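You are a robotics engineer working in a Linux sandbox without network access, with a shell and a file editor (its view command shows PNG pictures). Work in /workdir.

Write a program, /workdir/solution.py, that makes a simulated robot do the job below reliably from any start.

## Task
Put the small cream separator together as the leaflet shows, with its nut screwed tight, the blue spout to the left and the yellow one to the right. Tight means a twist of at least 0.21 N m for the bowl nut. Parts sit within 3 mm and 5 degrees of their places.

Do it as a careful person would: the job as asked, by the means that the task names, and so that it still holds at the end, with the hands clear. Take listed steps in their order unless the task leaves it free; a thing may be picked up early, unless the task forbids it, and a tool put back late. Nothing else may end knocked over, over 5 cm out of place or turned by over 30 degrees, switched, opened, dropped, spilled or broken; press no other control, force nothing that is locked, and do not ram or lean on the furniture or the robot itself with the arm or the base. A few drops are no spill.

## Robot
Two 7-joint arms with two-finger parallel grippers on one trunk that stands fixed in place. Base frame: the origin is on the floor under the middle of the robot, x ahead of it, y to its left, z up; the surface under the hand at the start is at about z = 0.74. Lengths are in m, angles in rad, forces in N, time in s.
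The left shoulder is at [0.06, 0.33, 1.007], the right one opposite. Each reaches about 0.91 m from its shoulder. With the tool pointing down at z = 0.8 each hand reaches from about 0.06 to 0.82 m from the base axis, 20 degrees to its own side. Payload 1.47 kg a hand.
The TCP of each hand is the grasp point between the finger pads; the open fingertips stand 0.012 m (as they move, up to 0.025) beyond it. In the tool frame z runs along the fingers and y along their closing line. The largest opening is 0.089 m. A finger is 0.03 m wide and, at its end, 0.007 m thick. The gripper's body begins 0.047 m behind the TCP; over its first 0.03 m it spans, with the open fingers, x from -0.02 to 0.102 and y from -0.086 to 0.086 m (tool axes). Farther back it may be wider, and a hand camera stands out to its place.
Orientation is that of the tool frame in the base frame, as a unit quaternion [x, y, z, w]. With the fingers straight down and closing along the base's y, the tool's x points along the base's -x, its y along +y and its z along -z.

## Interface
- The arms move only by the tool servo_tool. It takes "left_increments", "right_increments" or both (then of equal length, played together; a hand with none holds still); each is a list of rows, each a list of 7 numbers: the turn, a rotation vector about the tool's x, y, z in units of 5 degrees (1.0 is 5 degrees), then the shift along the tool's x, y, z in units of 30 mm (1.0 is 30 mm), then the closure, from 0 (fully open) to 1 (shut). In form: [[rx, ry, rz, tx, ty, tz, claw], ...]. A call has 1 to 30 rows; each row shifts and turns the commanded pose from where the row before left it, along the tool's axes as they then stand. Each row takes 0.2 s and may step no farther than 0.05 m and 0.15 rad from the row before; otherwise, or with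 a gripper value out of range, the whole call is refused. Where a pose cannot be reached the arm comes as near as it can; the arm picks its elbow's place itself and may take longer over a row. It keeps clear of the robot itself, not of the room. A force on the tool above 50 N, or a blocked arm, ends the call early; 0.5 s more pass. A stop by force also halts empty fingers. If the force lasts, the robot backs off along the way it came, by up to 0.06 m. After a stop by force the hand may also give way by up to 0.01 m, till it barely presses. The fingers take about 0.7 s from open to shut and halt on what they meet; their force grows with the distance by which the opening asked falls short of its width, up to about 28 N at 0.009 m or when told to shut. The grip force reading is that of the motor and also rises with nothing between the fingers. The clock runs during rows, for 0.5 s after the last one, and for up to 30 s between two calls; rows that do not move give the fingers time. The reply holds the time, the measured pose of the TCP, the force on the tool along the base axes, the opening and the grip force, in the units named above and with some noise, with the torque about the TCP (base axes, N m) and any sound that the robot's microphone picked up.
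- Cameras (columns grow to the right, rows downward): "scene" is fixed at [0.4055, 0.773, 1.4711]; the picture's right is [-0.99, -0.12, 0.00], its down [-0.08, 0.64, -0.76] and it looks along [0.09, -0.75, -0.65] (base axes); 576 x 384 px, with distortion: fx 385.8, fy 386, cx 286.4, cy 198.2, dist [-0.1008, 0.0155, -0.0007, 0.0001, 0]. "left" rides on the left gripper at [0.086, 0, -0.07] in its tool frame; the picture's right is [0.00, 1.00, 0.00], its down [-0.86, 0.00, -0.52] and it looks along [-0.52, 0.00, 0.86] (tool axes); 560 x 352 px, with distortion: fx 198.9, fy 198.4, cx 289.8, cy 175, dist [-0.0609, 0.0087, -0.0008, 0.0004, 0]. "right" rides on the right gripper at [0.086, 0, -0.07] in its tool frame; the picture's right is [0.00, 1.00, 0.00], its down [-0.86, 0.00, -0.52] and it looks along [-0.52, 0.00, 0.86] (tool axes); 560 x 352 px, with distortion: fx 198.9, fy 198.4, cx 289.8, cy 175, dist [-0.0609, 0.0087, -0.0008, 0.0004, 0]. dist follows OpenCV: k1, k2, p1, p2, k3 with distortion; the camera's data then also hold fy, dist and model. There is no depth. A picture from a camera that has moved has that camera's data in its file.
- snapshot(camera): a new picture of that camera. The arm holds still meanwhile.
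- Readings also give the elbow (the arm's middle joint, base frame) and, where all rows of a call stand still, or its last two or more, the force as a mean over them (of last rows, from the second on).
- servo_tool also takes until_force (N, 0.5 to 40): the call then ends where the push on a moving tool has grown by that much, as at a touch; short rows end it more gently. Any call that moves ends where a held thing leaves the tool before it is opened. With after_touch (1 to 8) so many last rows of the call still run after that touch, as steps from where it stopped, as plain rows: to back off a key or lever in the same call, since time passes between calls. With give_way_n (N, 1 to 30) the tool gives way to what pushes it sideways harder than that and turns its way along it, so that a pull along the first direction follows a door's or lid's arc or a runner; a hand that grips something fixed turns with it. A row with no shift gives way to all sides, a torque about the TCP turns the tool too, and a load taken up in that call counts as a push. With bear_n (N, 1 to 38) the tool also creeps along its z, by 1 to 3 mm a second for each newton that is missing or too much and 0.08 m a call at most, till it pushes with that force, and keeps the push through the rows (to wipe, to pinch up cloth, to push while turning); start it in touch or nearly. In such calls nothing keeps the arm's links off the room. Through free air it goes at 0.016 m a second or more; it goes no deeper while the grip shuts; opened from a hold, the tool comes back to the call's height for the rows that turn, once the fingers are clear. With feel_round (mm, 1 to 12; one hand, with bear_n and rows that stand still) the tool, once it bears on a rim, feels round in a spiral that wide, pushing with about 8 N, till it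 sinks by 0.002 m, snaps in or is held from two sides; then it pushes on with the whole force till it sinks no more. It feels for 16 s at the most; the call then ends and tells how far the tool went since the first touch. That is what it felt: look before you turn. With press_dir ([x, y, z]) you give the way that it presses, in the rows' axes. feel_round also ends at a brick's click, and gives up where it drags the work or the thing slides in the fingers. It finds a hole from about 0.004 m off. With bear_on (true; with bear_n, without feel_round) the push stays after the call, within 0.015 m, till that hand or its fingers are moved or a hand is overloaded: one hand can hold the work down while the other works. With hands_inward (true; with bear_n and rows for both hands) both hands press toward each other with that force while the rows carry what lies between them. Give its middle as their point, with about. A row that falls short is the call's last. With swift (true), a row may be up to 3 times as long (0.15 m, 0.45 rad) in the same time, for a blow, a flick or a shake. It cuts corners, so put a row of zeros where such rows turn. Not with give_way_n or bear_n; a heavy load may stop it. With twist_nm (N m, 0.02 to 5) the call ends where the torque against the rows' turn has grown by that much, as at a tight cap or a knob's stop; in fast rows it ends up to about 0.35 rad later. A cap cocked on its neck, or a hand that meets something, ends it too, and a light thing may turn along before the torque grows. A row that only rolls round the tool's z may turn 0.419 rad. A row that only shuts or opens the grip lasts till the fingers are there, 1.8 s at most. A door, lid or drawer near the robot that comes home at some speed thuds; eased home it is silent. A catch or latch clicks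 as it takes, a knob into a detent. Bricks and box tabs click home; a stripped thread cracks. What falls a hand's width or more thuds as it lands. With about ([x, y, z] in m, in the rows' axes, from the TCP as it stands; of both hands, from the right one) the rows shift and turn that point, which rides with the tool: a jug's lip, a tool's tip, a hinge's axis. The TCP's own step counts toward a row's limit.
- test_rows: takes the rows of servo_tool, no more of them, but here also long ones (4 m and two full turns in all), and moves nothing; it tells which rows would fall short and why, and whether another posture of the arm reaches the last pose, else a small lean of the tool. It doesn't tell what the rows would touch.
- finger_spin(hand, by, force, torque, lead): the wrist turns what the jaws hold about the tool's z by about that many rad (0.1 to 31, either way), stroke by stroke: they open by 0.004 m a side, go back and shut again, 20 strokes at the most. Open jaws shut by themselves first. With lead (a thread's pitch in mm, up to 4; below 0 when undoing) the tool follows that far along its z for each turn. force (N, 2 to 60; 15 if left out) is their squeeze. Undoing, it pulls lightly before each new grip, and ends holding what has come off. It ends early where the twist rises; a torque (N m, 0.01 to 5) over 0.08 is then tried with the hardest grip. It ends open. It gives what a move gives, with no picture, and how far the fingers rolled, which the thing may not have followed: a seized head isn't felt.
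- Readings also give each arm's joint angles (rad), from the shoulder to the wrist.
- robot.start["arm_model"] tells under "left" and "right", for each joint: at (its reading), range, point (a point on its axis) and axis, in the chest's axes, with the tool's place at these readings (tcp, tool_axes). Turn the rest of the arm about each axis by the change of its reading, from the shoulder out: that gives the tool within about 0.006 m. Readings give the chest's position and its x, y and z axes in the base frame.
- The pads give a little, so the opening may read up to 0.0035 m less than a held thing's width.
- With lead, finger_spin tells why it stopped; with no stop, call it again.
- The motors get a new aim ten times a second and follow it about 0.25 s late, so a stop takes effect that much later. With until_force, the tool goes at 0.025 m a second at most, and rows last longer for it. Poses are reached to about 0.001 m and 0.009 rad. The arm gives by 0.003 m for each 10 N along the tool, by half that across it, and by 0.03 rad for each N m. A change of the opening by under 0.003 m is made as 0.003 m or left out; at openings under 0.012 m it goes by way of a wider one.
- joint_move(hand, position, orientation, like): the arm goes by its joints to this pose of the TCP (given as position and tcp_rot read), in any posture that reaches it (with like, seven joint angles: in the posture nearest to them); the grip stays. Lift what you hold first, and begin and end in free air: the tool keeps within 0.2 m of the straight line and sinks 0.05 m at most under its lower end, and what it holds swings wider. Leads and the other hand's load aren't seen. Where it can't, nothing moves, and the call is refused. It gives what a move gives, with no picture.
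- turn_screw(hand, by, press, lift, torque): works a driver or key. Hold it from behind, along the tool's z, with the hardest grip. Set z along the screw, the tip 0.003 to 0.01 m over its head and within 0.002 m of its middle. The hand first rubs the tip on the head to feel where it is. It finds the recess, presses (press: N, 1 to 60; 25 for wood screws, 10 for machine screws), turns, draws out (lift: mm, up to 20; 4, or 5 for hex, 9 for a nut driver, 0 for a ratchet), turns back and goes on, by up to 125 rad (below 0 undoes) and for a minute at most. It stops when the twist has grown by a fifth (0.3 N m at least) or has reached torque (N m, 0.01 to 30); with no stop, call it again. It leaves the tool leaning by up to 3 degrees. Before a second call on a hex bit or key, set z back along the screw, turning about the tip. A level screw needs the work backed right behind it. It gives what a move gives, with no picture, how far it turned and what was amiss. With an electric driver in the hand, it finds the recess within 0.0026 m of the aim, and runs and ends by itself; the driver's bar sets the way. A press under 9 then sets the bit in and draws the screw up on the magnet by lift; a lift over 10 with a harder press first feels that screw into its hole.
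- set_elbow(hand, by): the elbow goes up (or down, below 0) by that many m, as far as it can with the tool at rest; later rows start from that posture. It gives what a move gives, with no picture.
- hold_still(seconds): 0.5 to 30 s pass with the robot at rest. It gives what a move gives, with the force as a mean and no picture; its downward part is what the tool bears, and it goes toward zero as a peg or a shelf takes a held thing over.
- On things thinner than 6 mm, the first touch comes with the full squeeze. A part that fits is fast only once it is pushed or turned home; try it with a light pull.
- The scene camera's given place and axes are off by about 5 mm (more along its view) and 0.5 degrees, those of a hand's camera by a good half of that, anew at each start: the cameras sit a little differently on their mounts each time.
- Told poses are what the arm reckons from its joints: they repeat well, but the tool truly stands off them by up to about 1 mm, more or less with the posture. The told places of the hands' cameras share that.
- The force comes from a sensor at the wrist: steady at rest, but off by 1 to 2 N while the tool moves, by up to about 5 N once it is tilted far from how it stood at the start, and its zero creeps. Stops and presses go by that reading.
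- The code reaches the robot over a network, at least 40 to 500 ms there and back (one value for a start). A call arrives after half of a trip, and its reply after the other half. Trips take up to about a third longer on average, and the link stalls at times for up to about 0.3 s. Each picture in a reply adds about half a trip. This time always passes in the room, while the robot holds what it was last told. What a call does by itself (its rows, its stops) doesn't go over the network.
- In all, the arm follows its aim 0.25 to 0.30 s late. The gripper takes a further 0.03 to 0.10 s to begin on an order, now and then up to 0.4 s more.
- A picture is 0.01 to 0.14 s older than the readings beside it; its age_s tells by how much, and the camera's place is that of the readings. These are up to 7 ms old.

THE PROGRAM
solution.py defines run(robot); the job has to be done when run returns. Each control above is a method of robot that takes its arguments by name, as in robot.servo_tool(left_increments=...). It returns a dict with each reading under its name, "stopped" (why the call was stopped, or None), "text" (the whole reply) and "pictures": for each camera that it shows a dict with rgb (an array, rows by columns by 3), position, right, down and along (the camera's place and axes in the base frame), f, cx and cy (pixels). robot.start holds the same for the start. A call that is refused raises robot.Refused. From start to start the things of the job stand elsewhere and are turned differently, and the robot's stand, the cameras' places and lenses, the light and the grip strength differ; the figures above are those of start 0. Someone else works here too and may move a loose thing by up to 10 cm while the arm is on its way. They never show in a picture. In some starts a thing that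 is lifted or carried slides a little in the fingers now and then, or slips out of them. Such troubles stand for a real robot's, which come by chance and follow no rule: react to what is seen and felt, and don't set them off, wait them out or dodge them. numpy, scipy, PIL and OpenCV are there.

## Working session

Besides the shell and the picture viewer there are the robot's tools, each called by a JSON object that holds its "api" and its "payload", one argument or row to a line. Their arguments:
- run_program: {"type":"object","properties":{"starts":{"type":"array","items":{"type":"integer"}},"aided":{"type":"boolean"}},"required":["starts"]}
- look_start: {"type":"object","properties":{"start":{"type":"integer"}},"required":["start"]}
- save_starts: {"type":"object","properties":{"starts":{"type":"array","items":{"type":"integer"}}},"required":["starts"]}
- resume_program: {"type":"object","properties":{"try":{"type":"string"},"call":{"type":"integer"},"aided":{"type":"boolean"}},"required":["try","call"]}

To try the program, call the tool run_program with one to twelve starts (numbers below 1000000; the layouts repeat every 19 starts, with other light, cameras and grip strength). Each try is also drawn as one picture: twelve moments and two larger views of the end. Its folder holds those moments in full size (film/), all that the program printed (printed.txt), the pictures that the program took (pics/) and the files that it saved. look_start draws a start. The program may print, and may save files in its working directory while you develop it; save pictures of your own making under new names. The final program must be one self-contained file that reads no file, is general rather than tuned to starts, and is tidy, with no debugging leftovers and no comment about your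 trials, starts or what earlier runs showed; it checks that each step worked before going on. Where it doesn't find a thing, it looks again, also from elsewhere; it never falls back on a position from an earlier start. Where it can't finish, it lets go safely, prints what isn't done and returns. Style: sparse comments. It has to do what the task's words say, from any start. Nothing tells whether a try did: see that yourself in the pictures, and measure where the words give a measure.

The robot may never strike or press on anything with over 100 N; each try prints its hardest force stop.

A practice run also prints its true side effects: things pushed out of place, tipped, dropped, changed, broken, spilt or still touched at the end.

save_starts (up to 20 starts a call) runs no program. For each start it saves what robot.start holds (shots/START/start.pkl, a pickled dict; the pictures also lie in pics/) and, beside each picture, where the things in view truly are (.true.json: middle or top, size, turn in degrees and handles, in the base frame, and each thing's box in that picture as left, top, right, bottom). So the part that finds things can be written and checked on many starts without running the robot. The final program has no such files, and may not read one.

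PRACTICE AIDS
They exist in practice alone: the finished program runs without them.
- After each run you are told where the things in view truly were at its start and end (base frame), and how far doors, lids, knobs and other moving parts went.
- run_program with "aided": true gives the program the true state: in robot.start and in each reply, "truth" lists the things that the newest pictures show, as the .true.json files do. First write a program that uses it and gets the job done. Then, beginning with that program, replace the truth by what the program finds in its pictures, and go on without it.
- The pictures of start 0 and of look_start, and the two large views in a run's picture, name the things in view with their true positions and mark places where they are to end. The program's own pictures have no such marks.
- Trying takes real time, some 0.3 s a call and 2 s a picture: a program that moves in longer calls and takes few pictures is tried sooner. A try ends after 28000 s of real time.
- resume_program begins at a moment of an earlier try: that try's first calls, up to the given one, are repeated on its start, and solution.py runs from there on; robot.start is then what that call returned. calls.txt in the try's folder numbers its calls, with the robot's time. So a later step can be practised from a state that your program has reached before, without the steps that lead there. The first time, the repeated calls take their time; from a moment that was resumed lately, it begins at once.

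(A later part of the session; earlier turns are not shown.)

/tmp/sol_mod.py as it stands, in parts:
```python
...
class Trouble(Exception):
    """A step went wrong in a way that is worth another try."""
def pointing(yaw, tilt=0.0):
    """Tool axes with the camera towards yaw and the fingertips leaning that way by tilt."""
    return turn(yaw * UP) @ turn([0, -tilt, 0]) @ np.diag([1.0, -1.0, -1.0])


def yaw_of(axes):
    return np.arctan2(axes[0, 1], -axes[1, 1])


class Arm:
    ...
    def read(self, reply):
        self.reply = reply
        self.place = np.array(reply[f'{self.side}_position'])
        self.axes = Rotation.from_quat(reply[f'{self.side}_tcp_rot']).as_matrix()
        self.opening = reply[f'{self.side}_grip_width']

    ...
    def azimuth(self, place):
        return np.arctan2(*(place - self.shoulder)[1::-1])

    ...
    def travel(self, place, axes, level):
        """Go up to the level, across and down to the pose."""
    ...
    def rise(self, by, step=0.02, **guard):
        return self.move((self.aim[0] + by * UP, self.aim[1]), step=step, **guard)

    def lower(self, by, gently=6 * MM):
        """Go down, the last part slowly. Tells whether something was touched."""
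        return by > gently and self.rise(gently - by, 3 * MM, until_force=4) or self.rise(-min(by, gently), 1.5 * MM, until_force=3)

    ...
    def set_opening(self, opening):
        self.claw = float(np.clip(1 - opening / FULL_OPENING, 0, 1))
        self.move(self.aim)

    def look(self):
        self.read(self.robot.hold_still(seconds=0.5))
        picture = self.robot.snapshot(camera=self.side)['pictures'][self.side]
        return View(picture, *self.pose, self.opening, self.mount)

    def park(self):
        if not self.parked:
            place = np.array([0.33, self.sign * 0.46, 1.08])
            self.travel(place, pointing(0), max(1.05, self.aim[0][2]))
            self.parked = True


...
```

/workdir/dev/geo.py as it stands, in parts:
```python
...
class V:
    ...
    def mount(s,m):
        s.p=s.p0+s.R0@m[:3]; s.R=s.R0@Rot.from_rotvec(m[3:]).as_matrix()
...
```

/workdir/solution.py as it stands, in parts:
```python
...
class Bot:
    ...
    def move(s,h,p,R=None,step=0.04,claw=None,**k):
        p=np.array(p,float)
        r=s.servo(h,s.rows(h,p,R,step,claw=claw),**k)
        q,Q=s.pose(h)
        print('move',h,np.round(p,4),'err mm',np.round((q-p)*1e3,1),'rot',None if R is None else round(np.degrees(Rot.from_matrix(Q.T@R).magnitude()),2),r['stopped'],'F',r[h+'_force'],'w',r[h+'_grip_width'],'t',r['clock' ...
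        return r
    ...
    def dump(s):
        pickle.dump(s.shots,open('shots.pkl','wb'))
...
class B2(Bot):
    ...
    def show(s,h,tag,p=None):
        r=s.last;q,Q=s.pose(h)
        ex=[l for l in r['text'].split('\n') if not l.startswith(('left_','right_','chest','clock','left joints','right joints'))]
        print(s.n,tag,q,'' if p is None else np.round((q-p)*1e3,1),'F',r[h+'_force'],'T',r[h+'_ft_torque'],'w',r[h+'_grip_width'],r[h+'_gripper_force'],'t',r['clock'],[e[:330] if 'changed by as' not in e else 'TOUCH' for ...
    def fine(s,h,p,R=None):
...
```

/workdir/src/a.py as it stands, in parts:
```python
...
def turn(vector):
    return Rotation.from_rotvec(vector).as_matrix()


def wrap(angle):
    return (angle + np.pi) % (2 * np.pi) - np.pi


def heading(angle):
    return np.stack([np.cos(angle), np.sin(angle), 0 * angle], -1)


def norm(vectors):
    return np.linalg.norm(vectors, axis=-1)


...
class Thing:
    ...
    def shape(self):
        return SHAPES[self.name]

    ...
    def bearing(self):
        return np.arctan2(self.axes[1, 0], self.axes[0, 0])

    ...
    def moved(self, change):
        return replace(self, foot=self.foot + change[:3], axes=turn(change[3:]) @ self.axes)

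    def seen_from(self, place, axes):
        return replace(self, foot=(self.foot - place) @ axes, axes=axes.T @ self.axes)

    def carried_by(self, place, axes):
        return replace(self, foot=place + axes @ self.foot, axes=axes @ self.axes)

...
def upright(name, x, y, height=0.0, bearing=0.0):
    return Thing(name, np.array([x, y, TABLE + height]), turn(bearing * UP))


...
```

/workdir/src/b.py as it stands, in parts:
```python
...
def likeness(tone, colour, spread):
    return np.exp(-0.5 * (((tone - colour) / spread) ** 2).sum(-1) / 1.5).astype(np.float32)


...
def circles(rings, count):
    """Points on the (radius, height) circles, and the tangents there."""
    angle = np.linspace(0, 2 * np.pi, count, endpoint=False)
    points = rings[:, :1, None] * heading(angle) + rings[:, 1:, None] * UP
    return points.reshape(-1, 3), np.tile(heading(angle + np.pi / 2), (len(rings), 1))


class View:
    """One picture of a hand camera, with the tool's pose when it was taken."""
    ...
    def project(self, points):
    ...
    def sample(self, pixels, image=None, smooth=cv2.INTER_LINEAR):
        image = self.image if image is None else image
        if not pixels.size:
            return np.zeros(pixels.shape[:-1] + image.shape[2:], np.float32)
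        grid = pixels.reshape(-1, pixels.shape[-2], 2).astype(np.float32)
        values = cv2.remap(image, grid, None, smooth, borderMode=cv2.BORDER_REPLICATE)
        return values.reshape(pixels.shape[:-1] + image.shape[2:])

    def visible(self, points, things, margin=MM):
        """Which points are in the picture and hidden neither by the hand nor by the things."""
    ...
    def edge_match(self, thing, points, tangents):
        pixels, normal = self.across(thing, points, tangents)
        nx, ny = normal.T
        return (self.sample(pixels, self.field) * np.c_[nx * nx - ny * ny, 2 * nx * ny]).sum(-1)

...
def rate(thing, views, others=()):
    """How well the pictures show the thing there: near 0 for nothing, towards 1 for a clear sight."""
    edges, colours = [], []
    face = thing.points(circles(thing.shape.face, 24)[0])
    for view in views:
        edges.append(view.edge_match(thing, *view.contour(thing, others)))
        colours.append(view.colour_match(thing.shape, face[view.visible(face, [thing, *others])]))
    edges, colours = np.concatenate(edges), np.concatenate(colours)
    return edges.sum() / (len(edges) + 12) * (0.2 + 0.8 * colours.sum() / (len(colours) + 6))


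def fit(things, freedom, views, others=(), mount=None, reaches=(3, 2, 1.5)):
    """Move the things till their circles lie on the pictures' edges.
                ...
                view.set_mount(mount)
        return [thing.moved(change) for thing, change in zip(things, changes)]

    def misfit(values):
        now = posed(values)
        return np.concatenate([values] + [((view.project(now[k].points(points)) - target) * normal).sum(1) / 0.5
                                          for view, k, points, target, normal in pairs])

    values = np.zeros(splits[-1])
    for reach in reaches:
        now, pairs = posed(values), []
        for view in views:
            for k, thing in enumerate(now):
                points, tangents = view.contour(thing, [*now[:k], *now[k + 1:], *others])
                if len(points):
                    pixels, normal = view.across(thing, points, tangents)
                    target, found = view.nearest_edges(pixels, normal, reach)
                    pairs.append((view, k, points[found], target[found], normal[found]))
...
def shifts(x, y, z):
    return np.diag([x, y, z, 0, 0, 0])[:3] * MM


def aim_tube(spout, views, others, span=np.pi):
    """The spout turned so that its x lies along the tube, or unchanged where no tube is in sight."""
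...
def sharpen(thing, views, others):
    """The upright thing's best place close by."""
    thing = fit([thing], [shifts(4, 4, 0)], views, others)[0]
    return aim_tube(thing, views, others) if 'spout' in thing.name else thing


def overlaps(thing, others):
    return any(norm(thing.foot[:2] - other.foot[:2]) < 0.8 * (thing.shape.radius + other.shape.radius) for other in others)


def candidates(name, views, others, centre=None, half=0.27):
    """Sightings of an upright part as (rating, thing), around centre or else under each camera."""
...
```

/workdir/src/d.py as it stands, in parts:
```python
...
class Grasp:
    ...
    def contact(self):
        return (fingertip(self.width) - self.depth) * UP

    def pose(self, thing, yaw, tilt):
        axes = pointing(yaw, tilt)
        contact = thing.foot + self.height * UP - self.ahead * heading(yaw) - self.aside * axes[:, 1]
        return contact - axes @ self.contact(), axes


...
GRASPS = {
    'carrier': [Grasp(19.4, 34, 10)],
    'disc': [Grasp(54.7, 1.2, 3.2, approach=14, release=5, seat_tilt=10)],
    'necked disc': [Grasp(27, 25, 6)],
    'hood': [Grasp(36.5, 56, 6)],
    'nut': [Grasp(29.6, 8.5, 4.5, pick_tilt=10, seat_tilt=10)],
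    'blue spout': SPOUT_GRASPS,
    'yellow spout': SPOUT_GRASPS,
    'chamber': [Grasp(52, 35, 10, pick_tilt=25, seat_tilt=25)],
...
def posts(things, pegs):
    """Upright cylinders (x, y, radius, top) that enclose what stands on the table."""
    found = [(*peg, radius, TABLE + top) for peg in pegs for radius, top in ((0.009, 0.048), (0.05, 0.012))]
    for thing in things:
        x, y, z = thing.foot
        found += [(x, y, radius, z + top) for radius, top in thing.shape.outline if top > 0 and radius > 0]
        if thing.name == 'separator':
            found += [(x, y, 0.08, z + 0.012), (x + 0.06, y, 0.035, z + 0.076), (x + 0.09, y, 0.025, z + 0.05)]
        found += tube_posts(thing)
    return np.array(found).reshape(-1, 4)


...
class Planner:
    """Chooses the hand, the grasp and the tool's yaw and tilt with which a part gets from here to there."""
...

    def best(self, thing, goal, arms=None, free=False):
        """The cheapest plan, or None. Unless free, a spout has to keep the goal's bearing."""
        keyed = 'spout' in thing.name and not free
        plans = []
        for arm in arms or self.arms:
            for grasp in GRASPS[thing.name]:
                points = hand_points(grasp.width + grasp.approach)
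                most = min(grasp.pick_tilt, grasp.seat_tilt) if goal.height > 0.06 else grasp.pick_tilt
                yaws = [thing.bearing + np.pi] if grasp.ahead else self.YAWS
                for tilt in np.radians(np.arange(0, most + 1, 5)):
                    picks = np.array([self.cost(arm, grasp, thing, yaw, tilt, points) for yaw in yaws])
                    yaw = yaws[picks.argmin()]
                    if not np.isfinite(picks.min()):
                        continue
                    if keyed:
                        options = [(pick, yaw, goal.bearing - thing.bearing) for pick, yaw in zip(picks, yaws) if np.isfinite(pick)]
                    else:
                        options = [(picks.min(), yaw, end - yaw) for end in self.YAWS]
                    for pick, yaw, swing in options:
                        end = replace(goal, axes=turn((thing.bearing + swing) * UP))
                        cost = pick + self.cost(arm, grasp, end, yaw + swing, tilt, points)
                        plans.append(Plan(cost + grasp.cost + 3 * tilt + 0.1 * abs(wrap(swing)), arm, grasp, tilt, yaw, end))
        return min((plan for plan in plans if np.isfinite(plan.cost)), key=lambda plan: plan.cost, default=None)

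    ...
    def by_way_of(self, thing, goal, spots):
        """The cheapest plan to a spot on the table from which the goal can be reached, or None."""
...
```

```bash
cd /workdir; python - <<'E'
s=open('src/b.py').read()
s=s.replace("    values = np.zeros(splits[-1])\n","    values = np.r_[np.zeros(splits[-2]), [] if mount is None else mount / freedom[-1].diagonal()]\n")
s+='''
def calibrate(separator, views, mount):
    """Correct the camera's mount so that all views agree on the separator, and return where that stands."""
    rows, places = [], []
    for view in views:
        for thing in view.spot('separator', 0, separator.foot, 0.04, 1):
            thing = fit([thing], [shifts(5, 5, 5)], [view], reaches=(5, 3, 2))[0]
            if rate(thing, [view]) > 0.25 and norm((thing.foot - view.place)[:2]) < 0.2:
                rows.append(np.c_[np.eye(3)[:, :2], -view.axes])
                places.append(thing.foot - TABLE * UP)
    if len(rows) < 3:
        return None
    x, y, *shift = np.linalg.lstsq(np.vstack(rows), np.concatenate(places), rcond=None)[0]
    mount[:3] += shift
    return fit([upright('separator', x, y)], [shifts(9, 9, 0)], views, mount=mount, reaches=(5, 3, 2, 1.5, 1.5))[0]

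'''
open('src/b.py','w').write(s)
s=open('src/d.py').read()
s=s.replace('''def best(self, thing, goal, arms=None, free=False):
        """The cheapest plan, or None. Unless free, a spout has to keep the goal's bearing."""
        keyed = 'spout' in thing.name and not free
        plans = []
        for arm in arms or self.arms:''','''def best(self, thing, goal):
        """The cheapest plan, or None. Only a spout has to end with the goal's bearing."""
        keyed = 'spout' in thing.name
        plans = []
        for arm in self.arms:''')
open('src/d.py','w').write(s)
E
cat > src/e.py <<'E'

# ---------------------------------------------------------------- the job

@dataclass
class Step:
    """Heights in mm: of the part's seat, of the rim it has to get past, and of its opening over its own foot."""
    name: str
    seat: float
    rim: float
    hole: float = 0
    bearing: float = 0

    def __post_init__(self):
        self.seat, self.rim, self.hole = self.seat * MM, self.rim * MM, self.hole * MM


LEAFLET = [Step('carrier', 92, 166), *(Step('disc', 96 + 4 * k, 138, 14) for k in range(5)), Step('necked disc', 116, 138, 14),
           Step('hood', 92, 166, 48), Step('nut', 163, 166), Step('blue spout', 116, 122, bearing=np.pi / 2),
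           Step('yellow spout', 138, 144, bearing=-np.pi / 2), Step('chamber', 160, 166), Step('float', 178, 206),
           Step('tank', 196, 206)]
NUT_TIGHT = 0.154
NUT_TWIST = 0.3
LOWEST_OVER_SPINDLE = TABLE + 0.121
SEEN = 0.3


def holding(held, thing):
    """The tool's pose at which the held part stands as the thing does."""
    axes = thing.axes @ held.axes.T
    return thing.foot - axes @ held.foot, axes


def raised(thing, height):
    return replace(thing, foot=np.r_[thing.foot[:2], TABLE + height])


class Job:
    def __init__(self, robot):
        self.robot = robot
        self.arms = [Arm(robot, side) for side in ('left', 'right')]
        self.stack, self.loose, self.pegs, self.views = [], [], [], []
        self.todo = list(LEAFLET)

    @property
    def centre(self):
        return self.stack[0].foot

    @property
    def top(self):
        return max(thing.height + thing.shape.height for thing in self.stack)

    @property
    def level(self):
        """The height at which an empty hand clears everything."""
        return TABLE + self.top + 0.05

    def use(self, arm):
        for other in self.arms:
            if other is not arm:
                other.park()

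    # ---- finding things

    def find_separator(self):
        views = [View(self.robot.start['pictures'][arm.side], *arm.pose, arm.opening, arm.mount) for arm in self.arms]
        for arm in self.arms:
            arm.set_opening(0.002)
            arm.park()
        for arm in [*self.arms, None]:
            found = [pair for view in views for pair in candidates('separator', [view], [], np.array([0.55, 0.05]), 0.3)]
            rating, separator = max(found, key=lambda pair: pair[0], default=(0, None))
            if rating > 0.2:
                self.stack = [separator]
                return
            if arm:
                self.use(arm)
                arm.travel(np.array([0.48, arm.sign * 0.12, 1.05]), pointing(0, 0.5), 1.05)
                views = [arm.look()]
        raise Trouble('the separator was not found')

    def overview(self, arm, shift=(0, 0)):
        """Pictures from above of this arm's half of the table."""
        self.use(arm)
        views = []
        for side in 0.37, 0.11:
            place = self.centre + [shift[0] - 0.03, arm.sign * side + shift[1], 0]
            arm.travel(np.r_[place[:2], max(1.0, self.level)], pointing(0, 0.49), self.level)
            views.append(arm.look())
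        return views

    def calibrate(self):
        found = []
        for arm in self.arms:
            views = self.overview(arm)
            self.views += views
            for offset in 0, 0.3:
                for roll in np.array([-2.0, -0.7, 0.7, 2.0]) * -arm.sign + offset:
                    yaw = arm.azimuth(self.centre) + roll
                    place = self.centre - 0.02 * heading(yaw)
                    arm.travel(np.r_[place[:2], self.level], pointing(yaw), self.level)
                    views.append(arm.look())
                separator = calibrate(self.stack[0], views, arm.mount)
                if separator:
                    break
            else:
                raise Trouble(f'the {arm.side} camera does not show the separator')
            found.append(separator.foot)
            note('calibrated', arm.side, separator.foot, arm.mount * 1e3, [rate(separator, [v]) for v in views])  # DEV
        self.stack = [upright('separator', *np.mean(found, 0)[:2])]

    def take_stock(self):
        """Find the parts that are still to go on in the newest overview pictures."""
        wanted = [step.name for step in self.todo]
        sightings = sorted((pair for name in set(wanted) for pair in candidates(name, self.views, self.stack)),
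                           key=lambda pair: -pair[0])
        self.loose = []
        for _, thing in sightings:
            others = self.stack + self.loose
            if thing.name in wanted and not overlaps(thing, others):
                thing = sharpen(thing, self.views, others)
                note('  sight', thing.name, thing.foot, np.degrees(thing.bearing), rate(thing, self.views, others))  # DEV
                if rate(thing, self.views, others) > SEEN:
                    wanted.remove(thing.name)
                    self.loose.append(thing)
        self.pegs += [thing.foot[:2] for thing in self.loose
                      if thing.height > 0.02 and all(norm(peg - thing.foot[:2]) > 0.02 for peg in self.pegs)]

    def survey(self, attempt):
        shift = [(0, 0), (-0.08, 0.05), (0.04, -0.06)][attempt % 3]
        self.views = [view for arm in self.arms for view in self.overview(arm, shift)]
        self.take_stock()

    def nearest(self, name):
        """The next part of this kind, looking again from elsewhere if none is known."""
        for attempt in range(4):
            known = [thing for thing in self.loose if thing.name == name]
            if known:
                return min(known, key=lambda thing: norm(thing.foot - self.centre))
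            if attempt < 3:
                self.survey(attempt)
        raise LookupError(f'the {name} is nowhere to be seen')

    def reference(self):
        """The part of the stack that shows best where its axis is."""
        return next(thing for thing in self.stack[::-1] if thing.shape.radius > 0.045 and thing.name != 'tank')

    def stack_offset(self, view, others):
        """How far off its reckoned place this picture shows the stack."""
        reference = self.reference()
        seen = fit([reference], [shifts(1.5, 1.5, 1)], [view], [thing for thing in self.stack if thing is not reference] + others)[0]
        return seen.foot - reference.foot

    # ---- handling things

    def plan(self, thing, goal):
        others = [other for other in self.stack + self.loose if other is not thing]
        planner = Planner(self.arms, others, [peg for peg in self.pegs if norm(peg - thing.foot[:2]) > 0.02], self.centre[0] + 0.2)
        plan = planner.best(thing, goal) or planner.by_way_of(thing, goal, self.free_spots(thing))
        if plan is None:
            raise LookupError(f'no hand can take the {thing.name} where it stands')
        return plan

    def free_spots(self, thing):
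        """Places where the overview pictures show bare table, those between the shoulders first."""
        spots = np.mgrid[-0.16:0.11:0.03, -0.45:0.46:0.03].reshape(2, -1).T + self.centre[:2]
        patch = circles(np.outer([0.4, 0.8, 1.2], [thing.shape.radius, 0]), 12)[0]
        for spot in spots[np.argsort(norm(spots - [0.45, 0]))]:
            points = patch + [*spot, TABLE]
            bare = [view.visible(points, []) & (likeness(view.sample(view.project(points), view.tone), *COLOURS['wood']) > 0.2)
                    for view in self.views]
            if np.any(bare, 0).mean() > 0.9:
                yield spot

    def confirm(self, thing, view):
        """Where the part stands now, by a picture from close above."""
        others = [other for other in self.stack + self.loose if other is not thing]
        for half in 0.015, 0.13:
            for rating, seen in candidates(thing.name, [view], others, thing.foot, half)[:1]:
                if rating > SEEN and abs(seen.height - thing.height) < 0.005:
                    return sharpen(replace(seen, axes=thing.axes), [view], others)
        return None

    def pick(self, thing, plan):
        """Take the part and lift it. Returns its pose in the tool's frame."""
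        arm, grasp = plan.arm, plan.grasp
        self.use(arm)
        tips = grasp.height - grasp.depth
        hover = max(0.075 - thing.height, thing.shape.height + 0.02) - tips
        place, axes = grasp.pose(thing, plan.yaw, plan.tilt)
        arm.claw = 1 - (grasp.width + grasp.approach) / FULL_OPENING
        arm.travel(place + hover * UP, axes, self.level)
        view = arm.look()
        seen = self.confirm(thing, view)
        note('confirm', thing.name, None if seen is None else (seen.foot, (seen.foot - thing.foot) * 1e3, np.degrees(seen.bearing), rate(seen, [view])))  # DEV
        self.loose.remove(thing)
        if seen is None:
            raise Trouble(f'the {thing.name} is no longer there')
        swing = wrap(seen.bearing - thing.bearing)
        if norm(seen.foot - thing.foot) > 6 * MM or abs(swing) > 0.12:
            self.loose.append(seen)
            raise Trouble(f'the {thing.name} has been moved')
        place, axes = grasp.pose(seen, plan.yaw + swing, plan.tilt)
        arm.move((place + hover * UP, axes))
        if arm.lower(hover, gently=4 * MM) and arm.place[2] > place[2] + 3.5 * MM:
            raise Trouble(f'the fingers met something over the {thing.name}')
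        held = seen.seen_from(*arm.pose)
        arm.set_opening(0)
        note('closed', arm.opening, grasp.width, 'held', held.foot * 1e3, 'dz', (arm.place[2] - place[2]) * 1e3)  # DEV
        if abs(arm.opening - grasp.width) > 2.5 * MM:
            arm.set_opening(grasp.width + grasp.approach)
            raise Trouble(f'the fingers missed the {thing.name}')
        arm.grasp = grasp
        held.foot[1] = grasp.aside
        arm.move((arm.aim[0] + 0.012 * UP, arm.aim[1]), (arm.aim[0] + max(hover, 0.075 - thing.height) * UP, arm.aim[1]), step=0.012)
        return held

    def inspect(self, arm, view, held):
        """The held part's pose in the tool's frame as the picture shows it; it may have slid or swung."""
        thing = held.carried_by(*arm.pose)
        x, y, z = arm.axes.T
        lever = thing.foot - arm.place - arm.axes @ arm.grasp.contact()
        slide, sink, swing, sag = np.r_[x, 0, 0, 0], np.r_[z, 0, 0, 0], np.r_[np.cross(y, lever), y], np.r_[np.cross(x, lever), x]
        contour = view.contour(thing, [])
        changes = [a * MM * slide + b * MM * sink + c * swing
                   for a in np.arange(-6, 6.1, 1) for b in np.arange(-3, 9.1, 1) for c in np.arange(-0.18, 0.19, 0.06)]
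        best = max(changes, key=lambda change: view.edge_match(thing.moved(change), *contour).mean() - 8 * norm(change[:3]) - 0.4 * norm(change[3:]))
        freedom = [1.5 * MM * slide, MM * sink, 0.7 * MM * np.r_[y, 0, 0, 0], 0.012 * swing, (0.012 if arm.grasp.aside else 0.003) * sag]
        thing = fit([thing.moved(best)], [freedom], [view])[0]
        if 'spout' in thing.name and arm.grasp.aside:
            thing = aim_tube(thing, [view], [], span=0.5)
        now = thing.seen_from(*arm.pose)
        note('inspect', now.foot * 1e3, 'change', (now.foot - held.foot) * 1e3, 'rot', np.degrees(Rotation.from_matrix(now.axes @ held.axes.T).as_rotvec()), 'best', best * 1e3, rate(thing, [view]))  # DEV
        truth_note(arm, thing)  # DEV
        if rate(thing, [view]) < 0.15:
            raise Trouble(f'the {held.name} does not sit right in the fingers')
        return now

    def let_go(self, arm):
        grasp, arm.grasp = arm.grasp, None
        arm.set_opening(arm.opening + grasp.release)

    def put_down(self, arm, held, goal):
        """Stand the held part on the table."""
        place, axes = holding(held, goal)
        arm.travel(place + 0.07 * UP, axes, place[2] + self.top + 0.012)
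        arm.lower(0.074, gently=0.014)
        self.loose.append(raised(replace(held.carried_by(*arm.pose), axes=goal.axes), 0))
        self.let_go(arm)
        arm.rise(0.07)

    def seat(self, arm, held, goal, step):
        """Bring the held part over the stack, line it up by sight and lower it to its seat."""
        place, axes = holding(held, raised(goal, self.top + 0.012))
        arm.travel(place, axes, place[2])
        for attempt in range(4):
            view = arm.look()
            held = self.inspect(arm, view, held)
            offset = self.stack_offset(view, [held.carried_by(*arm.pose)])
            target = goal.moved(np.r_[offset, 0, 0, 0])
            place, axes = holding(held, target)
            over = place + (self.top + 0.012 - step.seat) * UP
            entry = place + (step.rim - step.hole - step.seat + 0.006) * UP
            end = max(place[2] - 3 * MM, LOWEST_OVER_SPINDLE)
            arm.move((over, axes))
            touched = over[2] - entry[2] > 0.008 and arm.rise(entry[2] - over[2], 5 * MM, until_force=4)
            if not touched:
                arm.centre(held.points(step.hole * UP), target.foot)
                touched = arm.lower(arm.aim[0][2] - end, gently=9 * MM)
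            gap = arm.place[2] - place[2]
            note('seat', step.name, attempt, 'offset', offset * 1e3, 'touched', touched, 'gap', gap * 1e3, 'F', arm.reply[arm.side + '_force'])  # DEV
            truth_note(arm, held.carried_by(*arm.pose))  # DEV
            if gap < max(2 * MM, end - place[2] + 1.5 * MM):
                return held
            arm.move((np.r_[arm.aim[0][:2], over[2]], arm.aim[1]), step=0.01)
        raise Trouble(f'the {step.name} does not go home')

    def find_on_stack(self, arm, goal):
        """Back away from the part just let go, and return it as a picture shows it on the stack."""
        place, axes = arm.aim
        clear = TABLE + max(self.top, goal.height + goal.shape.height) + 0.045
        arm.move((np.r_[place[:2], max(clear, place[2] + 0.03)], axes), step=0.015)
        view = arm.look()
        offset = self.stack_offset(view, [goal])
        seen = fit([goal.moved(np.r_[offset, 0, 0, 0])], [[*shifts(1.5, 1.5, 2), *np.eye(6)[3:5] * 0.02]], [view], self.stack)[0]
        if 'spout' in goal.name:
            seen = aim_tube(seen, [view], self.stack, span=0.6)
        rating = rate(seen, [view], self.stack)
        seen = seen.moved(np.r_[-offset, 0, 0, 0])
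        note('after', goal.name, (seen.foot - goal.foot) * 1e3, 'lean', np.degrees(seen.lean), 'turn', np.degrees(wrap(seen.bearing - goal.bearing)), rating)  # DEV
        truth_note(arm, seen)  # DEV
        return seen, rating

    def tighten(self, arm, nut):
        """Run the nut down its thread till the twist is reached."""
        grasp = GRASPS['nut'][0]
        for _ in range(6):
            place, axes = grasp.pose(nut, arm.azimuth(nut.foot), 0)
            arm.claw = 1 - (grasp.width + 0.012) / FULL_OPENING
            arm.travel(place + 0.03 * UP, axes, place[2] + 0.03)
            view = arm.look()
            offset = self.stack_offset(view, [nut])
            seen = fit([nut.moved(np.r_[offset, 0, 0, 0])], [shifts(0.5, 0.5, 3)], [view], self.stack, reaches=(4, 2, 1.5))[0]
            note('nut at', (seen.foot - offset - self.centre) * 1e3, offset * 1e3, rate(seen, [view], self.stack))  # DEV
            truth_note(arm, seen)  # DEV
            place, axes = grasp.pose(seen, yaw_of(axes), 0)
            arm.move((place + 0.015 * UP, axes))
            arm.lower(0.015)
            arm.centre(grasp.contact(), seen.foot)
            arm.set_opening(0)
            start = arm.place[2]
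            if nut.height > NUT_TIGHT + 0.006:
                arm.move((arm.aim[0], turn(-1.0 * UP) @ arm.aim[1]), bear_n=5)
            for _ in range(3):
                arm.read(self.robot.finger_spin(hand=arm.side, by=20, force=20, torque=NUT_TWIST, lead=1.5))
                note('spin', arm.reply['stopped'], arm.reply.get('fingers rolled'), arm.reply.get('strokes'), (arm.place[2] - start) * 1e3, arm.reply[arm.side + '_ft_torque'])  # DEV
                if arm.reply['stopped'] or arm.place[2] < start - 0.0105:
                    break
            arm.aim, arm.claw = arm.pose, 1 - arm.opening / FULL_OPENING
            twisted = 'torque asked for' in (arm.reply['stopped'] or '')
            nut = raised(nut, max(NUT_TIGHT, nut.height + arm.place[2] - start))
            seen, rating = self.find_on_stack(arm, nut)
            nut = raised(nut, seen.height)
            if twisted and nut.height < NUT_TIGHT + 0.0018:
                return raised(nut, NUT_TIGHT)
        raise Trouble('the nut does not tighten')

    def fit_part(self, step):
        goal = upright(step.name, *self.centre[:2], step.seat, step.bearing)
        while True:
            thing = self.nearest(step.name)
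            plan = self.plan(thing, goal)
            arm = plan.arm
            note('PLAN', step.name, arm.side, 'cost', plan.cost, 'tilt', np.degrees(plan.tilt), 'yaw', np.degrees(plan.yaw), 'aside', plan.grasp.aside, plan.goal.foot, 'clock', arm.reply['clock'])  # DEV
            held = self.pick(thing, plan)
            if plan.goal.height > 0.06:
                break
            self.put_down(arm, held, plan.goal)
        self.seat(arm, held, plan.goal, step)
        self.let_go(arm)
        seen, rating = self.find_on_stack(arm, plan.goal)
        self.stack.append(self.tighten(arm, goal) if step.name == 'nut' else goal)

    def run(self):
        self.find_separator()
        self.calibrate()
        self.take_stock()
        while self.todo:
            for attempt in range(5):
                try:
                    self.fit_part(self.todo[0])
                    break
                except Trouble as trouble:
                    note('TROUBLE', trouble, [arm.reply['stopped'] for arm in self.arms])  # DEV
                    for arm in self.arms:
                        if arm.grasp:
                            arm.grasp = None
                            arm.look()  # DEV
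                            arm.set_opening(0.06)
            else:
                raise LookupError(f'the {self.todo[0].name} could not be put on')
            self.todo.pop(0)


def run(robot):
    job = Job(robot)
    try:
        job.run()
    except (Trouble, LookupError) as trouble:
        print(f'Not done: {trouble}.')
    for arm in job.arms:
        arm.park()
E
cat > src/z.py <<'E'


# ---- practice wrapper
import pickle, traceback, time
NAMES={'disc carrier':'carrier','cone disc':'disc','necked disc':'necked disc','bowl hood':'hood','bowl nut':'nut','milk spout':'blue spout','cream spout':'yellow spout','float chamber':'chamber','milk float':'float','milk tank':'tank'}
LOG=[]; NOTES=[]; TRUTH=[[]]
def fmt(x):
    if isinstance(x,(float,np.floating)): return f'{x:.3f}' if abs(x)<1 else f'{x:.1f}'
    if isinstance(x,np.ndarray) and x.ndim==1: return '['+' '.join((f'{v:.4f}' if 0.7<x[-1]<1.2 and 0.2<x[0]<1 and len(x)==3 and abs(x[1])<.7 else f'{v:.1f}') for v in x)+']'
    if isinstance(x,(list,tuple)): return '('+' '.join(fmt(v) for v in x)+')'
    return str(x)
def note(*a):
    NOTES.append(f'{len(LOG)} '+' '.join(fmt(x) for x in a))
def truth_note(arm,thing):
    c=thing.points(np.array([0.026 if 'spout' in thing.name else 0,0,thing.shape.height/2]))
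    l=[t for t in TRUTH[0] if NAMES.get(t['name'])==thing.name]
    if l:
        t=min(l,key=lambda t:norm(np.array(t['centre'])-c)); note('      truth-est',(np.array(t['centre'])-c)*1e3,'tilt',t.get('tilt'),'yaw',t.get('yaw'))
class Logged:
    def __init__(s,r): s.r=r; s.start=r.start; s.Refused=r.Refused
    def __getattr__(s,n):
        def call(**k):
            out=getattr(s.r,n)(**k); LOG.append((n,k,out))
            if out.get('truth'): TRUTH[0]=out['truth']
            st=out.get('stopped')
            if st and 'changed by as much' not in st and n!='finger_spin': note('STOPPED',st)
            if 'out of reach' in out.get('text','') or 'sound' in out.get('text',''): note('TEXT',[l[:200] for l in out['text'].split('\n') if 'out of reach' in l or 'sound' in l])
            return out
        return call
real_run=run
def run(robot):
    t0=time.time()
    try: real_run(Logged(robot))
    except Exception: note(traceback.format_exc()); print(traceback.format_exc()[-600:])
    finally:
        note('END real',time.time()-t0,'cpu',time.process_time())
        open('notes.txt','w').write('\n'.join(NOTES)+'\n')
        pickle.dump((dict(robot.start),LOG),open('log.pkl','wb'))
        print('troubles',[n[:90] for n in NOTES if 'TROUBLE' in n][:6])
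E
cat > build.sh <<'E'
#!/bin/bash
cd /workdir
if [ "$1" = final ]; then cat src/[a-e].py | grep -v '# DEV$' > solution.py; else cat src/[a-e].py src/z.py > solution.py; fi
python -m py_compile solution.py && wc -l solution.py
E
chmod +x build.sh; ./build.sh
```

```text
1108 solution.py
```

{"api": "run_program", "payload": {
  "starts": [0],
  "aided": true
}}

```text
start 0: the program ran to its end; ended at 381 s after 179 calls; force stops 0; side effects: none; picture: runs/015_start0/film.png
truly, at the start (base frame, m): disc carrier middle [0.384, -0.011, 0.763], turned -21.0 degrees; cone disc middle [0.522, 0.377, 0.776], turned -97.0 degrees; cone disc middle [0.512, 0.292, 0.776], turned -97.0 degrees; cone disc middle [0.502, 0.208, 0.776], turned -97.0 degrees; cone disc middle [0.606, 0.367, 0.776], turned -97.0 degrees; cone disc middle [0.596, 0.282, 0.776], turned -97.0 degrees; necked disc middle [0.587, 0.198, 0.783], turned -97.0 degrees; bowl hood middle [0.36, 0.295, 0.771], turned -88.0 degrees; milk spout middle [0.709, -0.063, 0.754], turned -108.0 degrees; cream spout middle [0.476, -0.178, 0.754], turned -82.0 degrees; float chamber middle [0.425, -0.406, 0.763], turned -71.0 degrees; milk float middle [0.387, 0.105, 0.753], turned -28.0 degrees; milk tank middle [0.652, -0.307, 0.772], turned -116.0 degrees; bowl nut middle [0.434, 0.273, 0.746], turned 84.0 degrees; drying board middle [0.554, 0.287, 0.764], turned -97.0 degrees; small separator crank middle [0.615, 0.05, 0.771], turned to 0.0 degrees (shut 0.0, open 360.0)
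truly, at the end (base frame, m): disc carrier middle [0.531, 0.05, 0.855], turned -19.0 degrees; cone disc middle [0.524, 0.377, 0.776], turned -90.0 degrees; cone disc middle [0.514, 0.293, 0.776], turned -102.0 degrees; cone disc middle [0.608, 0.368, 0.776], turned -103.0 degrees; cone disc middle [0.531, 0.05, 0.848], turned -96.0 degrees; necked disc middle [0.588, 0.198, 0.783], turned -97.0 degrees; bowl hood middle [0.36, 0.295, 0.771], turned -88.0 degrees; milk spout middle [0.709, -0.063, 0.754], turned -108.0 degrees; cream spout middle [0.476, -0.178, 0.754], turned -82.0 degrees; float chamber middle [0.425, -0.406, 0.763], turned -71.0 degrees; milk float middle [0.387, 0.105, 0.753], turned -28.0 degrees; milk tank middle [0.652, -0.307, 0.772], turned -116.0 degrees; bowl nut middle [0.434, 0.273, 0.746], turned 84.0 degrees; drying board middle [0.555, 0.288, 0.764], turned -97.0 degrees
truly, parts that move: small separator crank turns from 0 (shut) to 360 (open) degrees: 0 at the start, 0 to 0 on the way, 0 at the end
Not done: the disc could not be put on.
troubles ['125 TROUBLE the fingers missed the disc (None None)', '134 TROUBLE the fingers missed the disc (None None)', '143 TROUBLE the fingers missed the disc (None None)', '168 TROUBLE the fingers missed the disc (None None)', '177 TROUBLE the fingers missed the disc (None None)']
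```

```bash
cd /workdir; cat runs/015_start0/notes.txt | cut -c1-220; wc -l src/*
```

```text
22 calibrated left [0.5301 0.0498 0.7400] [-0.4 -0.6 4.0 0.9 5.9 2.9] (0.175 0.399 0.454 0.491 0.543 0.500)
42 calibrated right [0.5302 0.0501 0.7400] [2.0 0.7 0.3 -1.6 -2.0 -4.1] (0.411 0.561 0.596 0.534 0.450 0.476)
42   sight disc [0.5122 0.2920 0.7675] 0.000 0.686
42   sight chamber [0.4264 -0.4042 0.7400] 0.000 0.679
42   sight nut [0.4344 0.2734 0.7400] 0.000 0.676
42   sight disc [0.5024 0.2075 0.7675] 0.000 0.666
42   sight disc [0.5964 0.2824 0.7675] 0.000 0.660
42   sight disc [0.5218 0.3767 0.7675] 0.000 0.655
42   sight disc [0.6062 0.3668 0.7675] 0.000 0.645
42   sight yellow spout [0.4731 -0.1515 0.7400] -171.4 0.628
42   sight tank [0.6509 -0.3050 0.7400] 0.000 0.618
42   sight necked disc [0.5868 0.1980 0.7675] 0.000 0.601
42   sight blue spout [0.7173 -0.0367 0.7400] -109.1 0.583
42   sight float [0.3870 0.1061 0.7400] 0.000 0.546
42   sight hood [0.3600 0.2951 0.7400] 0.000 0.516
42   sight carrier [0.3839 -0.0102 0.7400] 0.000 0.434
42 PLAN carrier left cost 0.017 tilt 0.000 yaw -50.0 aside 0.000 [0.5302 0.0500 0.8320] clock 54.5
47 confirm carrier ([0.3839 -0.0108 0.7400] [-0.0 -0.6 0.0] 0.000 0.398)
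51 closed 0.020 0.019 held [-0.5 -0.5 49.4] dz -0.846
56 inspect [-1.2 -0.1 49.0] change [-0.7 -0.1 -0.4] rot [-0.1 -0.9 -0.0] best [-1.3 1.5 -1.0 0.0 0.0 0.0] 0.206
56       truth-est [0.2 0.2 -0.1] tilt 0 yaw -21.0
59 seat carrier 0 offset [-0.2 -0.3 0.2] touched True gap 16.2 F (0.000 -0.200 -0.300)
59       truth-est [0.5 -0.5 0.6] tilt 0 yaw -20.0
62 inspect [-1.3 -0.1 49.0] change [-0.0 -0.0 0.1] rot [-0.0 -0.0 -0.0] best [0.0 -0.0 0.0 0.0 0.0 0.0] 0.218
62       truth-est [-0.0 0.0 1.0] tilt 0 yaw -20.0
65 seat carrier 1 offset [-0.4 -0.2 -0.1] touched True gap -0.488 F (-0.600 1.5 0.100)
65       truth-est [-0.6 -0.3 0.6] tilt 0 yaw -19.0
69 after carrier [-0.6 0.7 -1.9] lean 0.817 turn -0.001 0.166
69       truth-est [0.1 -1.7 1.9] tilt 0 yaw -19.0
69 PLAN disc left cost 0.021 tilt 0.000 yaw -10.0 aside 0.000 [0.5302 0.0500 0.8360] clock 160.1
73 confirm disc ([0.5026 0.2079 0.7675] [0.2 0.4 0.0] 0.000 0.614)
77 closed 0.055 0.055 held [-0.8 -1.2 21.2] dz 1.2
82 inspect [-2.4 -0.2 22.9] change [-1.7 -0.2 1.7] rot [-1.2 -1.1 0.0] best [0.0 0.0 -0.0 0.0 0.0 0.0] 0.558
82       truth-est [0.9 -0.4 1.9] tilt 1 yaw -96.0
88 seat disc 0 offset [0.0 -0.3 -0.1] touched False gap 2.2 F (-0.100 -0.300 0.000)
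88       truth-est [1.0 -0.9 1.6] tilt 1 yaw -96.0
92 after disc [0.2 -0.5 -0.9] lean 1.0 turn 0.002 0.315
92       truth-est [0.5 -0.5 0.6] tilt 0 yaw -96.0
92 PLAN disc left cost 0.021 tilt 0.000 yaw -10.0 aside 0.000 [0.5302 0.0500 0.8400] clock 201.5
96 confirm disc ([0.5967 0.2824 0.7675] [0.2 -0.0 0.0] 0.000 0.605)
100 closed 0.055 0.055 held [-0.9 -1.2 22.6] dz 2.5
105 inspect [-2.6 -0.3 23.9] change [-1.7 -0.3 1.2] rot [-0.1 -2.0 0.0] best [0.0 0.0 0.0 0.0 0.0 0.0] 0.539
105       truth-est [1.9 -1.0 2.1] tilt 1 yaw -96.0
112 seat disc 0 offset [-0.1 -0.0 -0.1] touched False gap -1.0 F (0.000 -0.300 0.300)
112       truth-est [1.1 -0.7 1.8] tilt 2 yaw -96.0
116 after disc [0.2 0.2 -1.1] lean 0.771 turn 0.001 0.323
116       truth-est [0.5488 -0.1366 0.8196] tilt 0 yaw -96.0
116 PLAN disc left cost 0.038 tilt 0.000 yaw 0.000 aside 0.000 [0.5302 0.0500 0.8440] clock 243.0
120 confirm disc ([0.5124 0.2923 0.7675] [0.2 0.3 0.0] 0.000 0.610)
124 closed 0.050 0.055 held [-0.6 -0.8 22.7] dz 7.7
125 TROUBLE the fingers missed the disc (None None)
125 PLAN disc left cost 0.038 tilt 0.000 yaw 0.000 aside 0.000 [0.5302 0.0500 0.8440] clock 261.8
129 confirm disc ([0.6066 0.3669 0.7675] [0.4 0.1 0.0] 0.000 0.614)
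133 closed 0.033 0.055 held [-1.0 -0.6 23.1] dz 16.8
134 TROUBLE the fingers missed the disc (None None)
134 PLAN disc left cost 0.056 tilt 0.000 yaw 10.0 aside 0.000 [0.5302 0.0500 0.8440] clock 279.8
138 confirm disc ([0.5218 0.3771 0.7675] [0.0 0.4 0.0] 0.000 0.623)
142 closed 0.035 0.055 held [-0.3 -1.2 24.4] dz 15.6
143 TROUBLE the fingers missed the disc (None None)
158   sight disc [0.5234 0.3773 0.7675] 0.000 0.676
158   sight chamber [0.4258 -0.4048 0.7400] 0.000 0.674
158   sight disc [0.6075 0.3676 0.7675] 0.000 0.665
158   sight yellow spout [0.4732 -0.1521 0.7400] -174.2 0.635
158   sight tank [0.6506 -0.3054 0.7400] 0.000 0.629
158   sight disc [0.5136 0.2922 0.7675] 0.000 0.627
158   sight blue spout [0.7173 -0.0375 0.7400] -109.5 0.588
158   sight float [0.3875 0.1051 0.7400] 0.000 0.575
158   sight necked disc [0.5874 0.1983 0.7675] 0.000 0.562
158   sight nut [0.4979 0.2128 0.7400] 0.000 0.156
158   sight nut [0.4825 -0.2459 0.7400] 0.000 0.110
158   sight nut [0.6435 0.0497 0.7400] 0.000 0.116
158 PLAN disc left cost 0.038 tilt 0.000 yaw 0.000 aside 0.000 [0.5302 0.0500 0.8440] clock 311.8
163 confirm disc ([0.5134 0.2926 0.7675] [-0.2 0.4 0.0] 0.000 0.645)
167 closed 0.032 0.055 held [-0.7 -1.4 25.5] dz 17.3
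168 TROUBLE the fingers missed the disc (None None)
168 PLAN disc left cost 0.038 tilt 0.000 yaw 0.000 aside 0.000 [0.5302 0.0500 0.8440] clock 357.1
172 confirm disc ([0.6076 0.3684 0.7675] [0.2 0.9 0.0] 0.000 0.646)
176 closed 0.027 0.055 held [-1.2 -1.4 26.0] dz 19.6
177 TROUBLE the fingers missed the disc (None None)
179 END real 415.8 cpu 39.8
  162 src/a.py
  249 src/b.py
  135 src/c.py
  152 src/d.py
  371 src/e.py
   39 src/z.py
 1108 total
```

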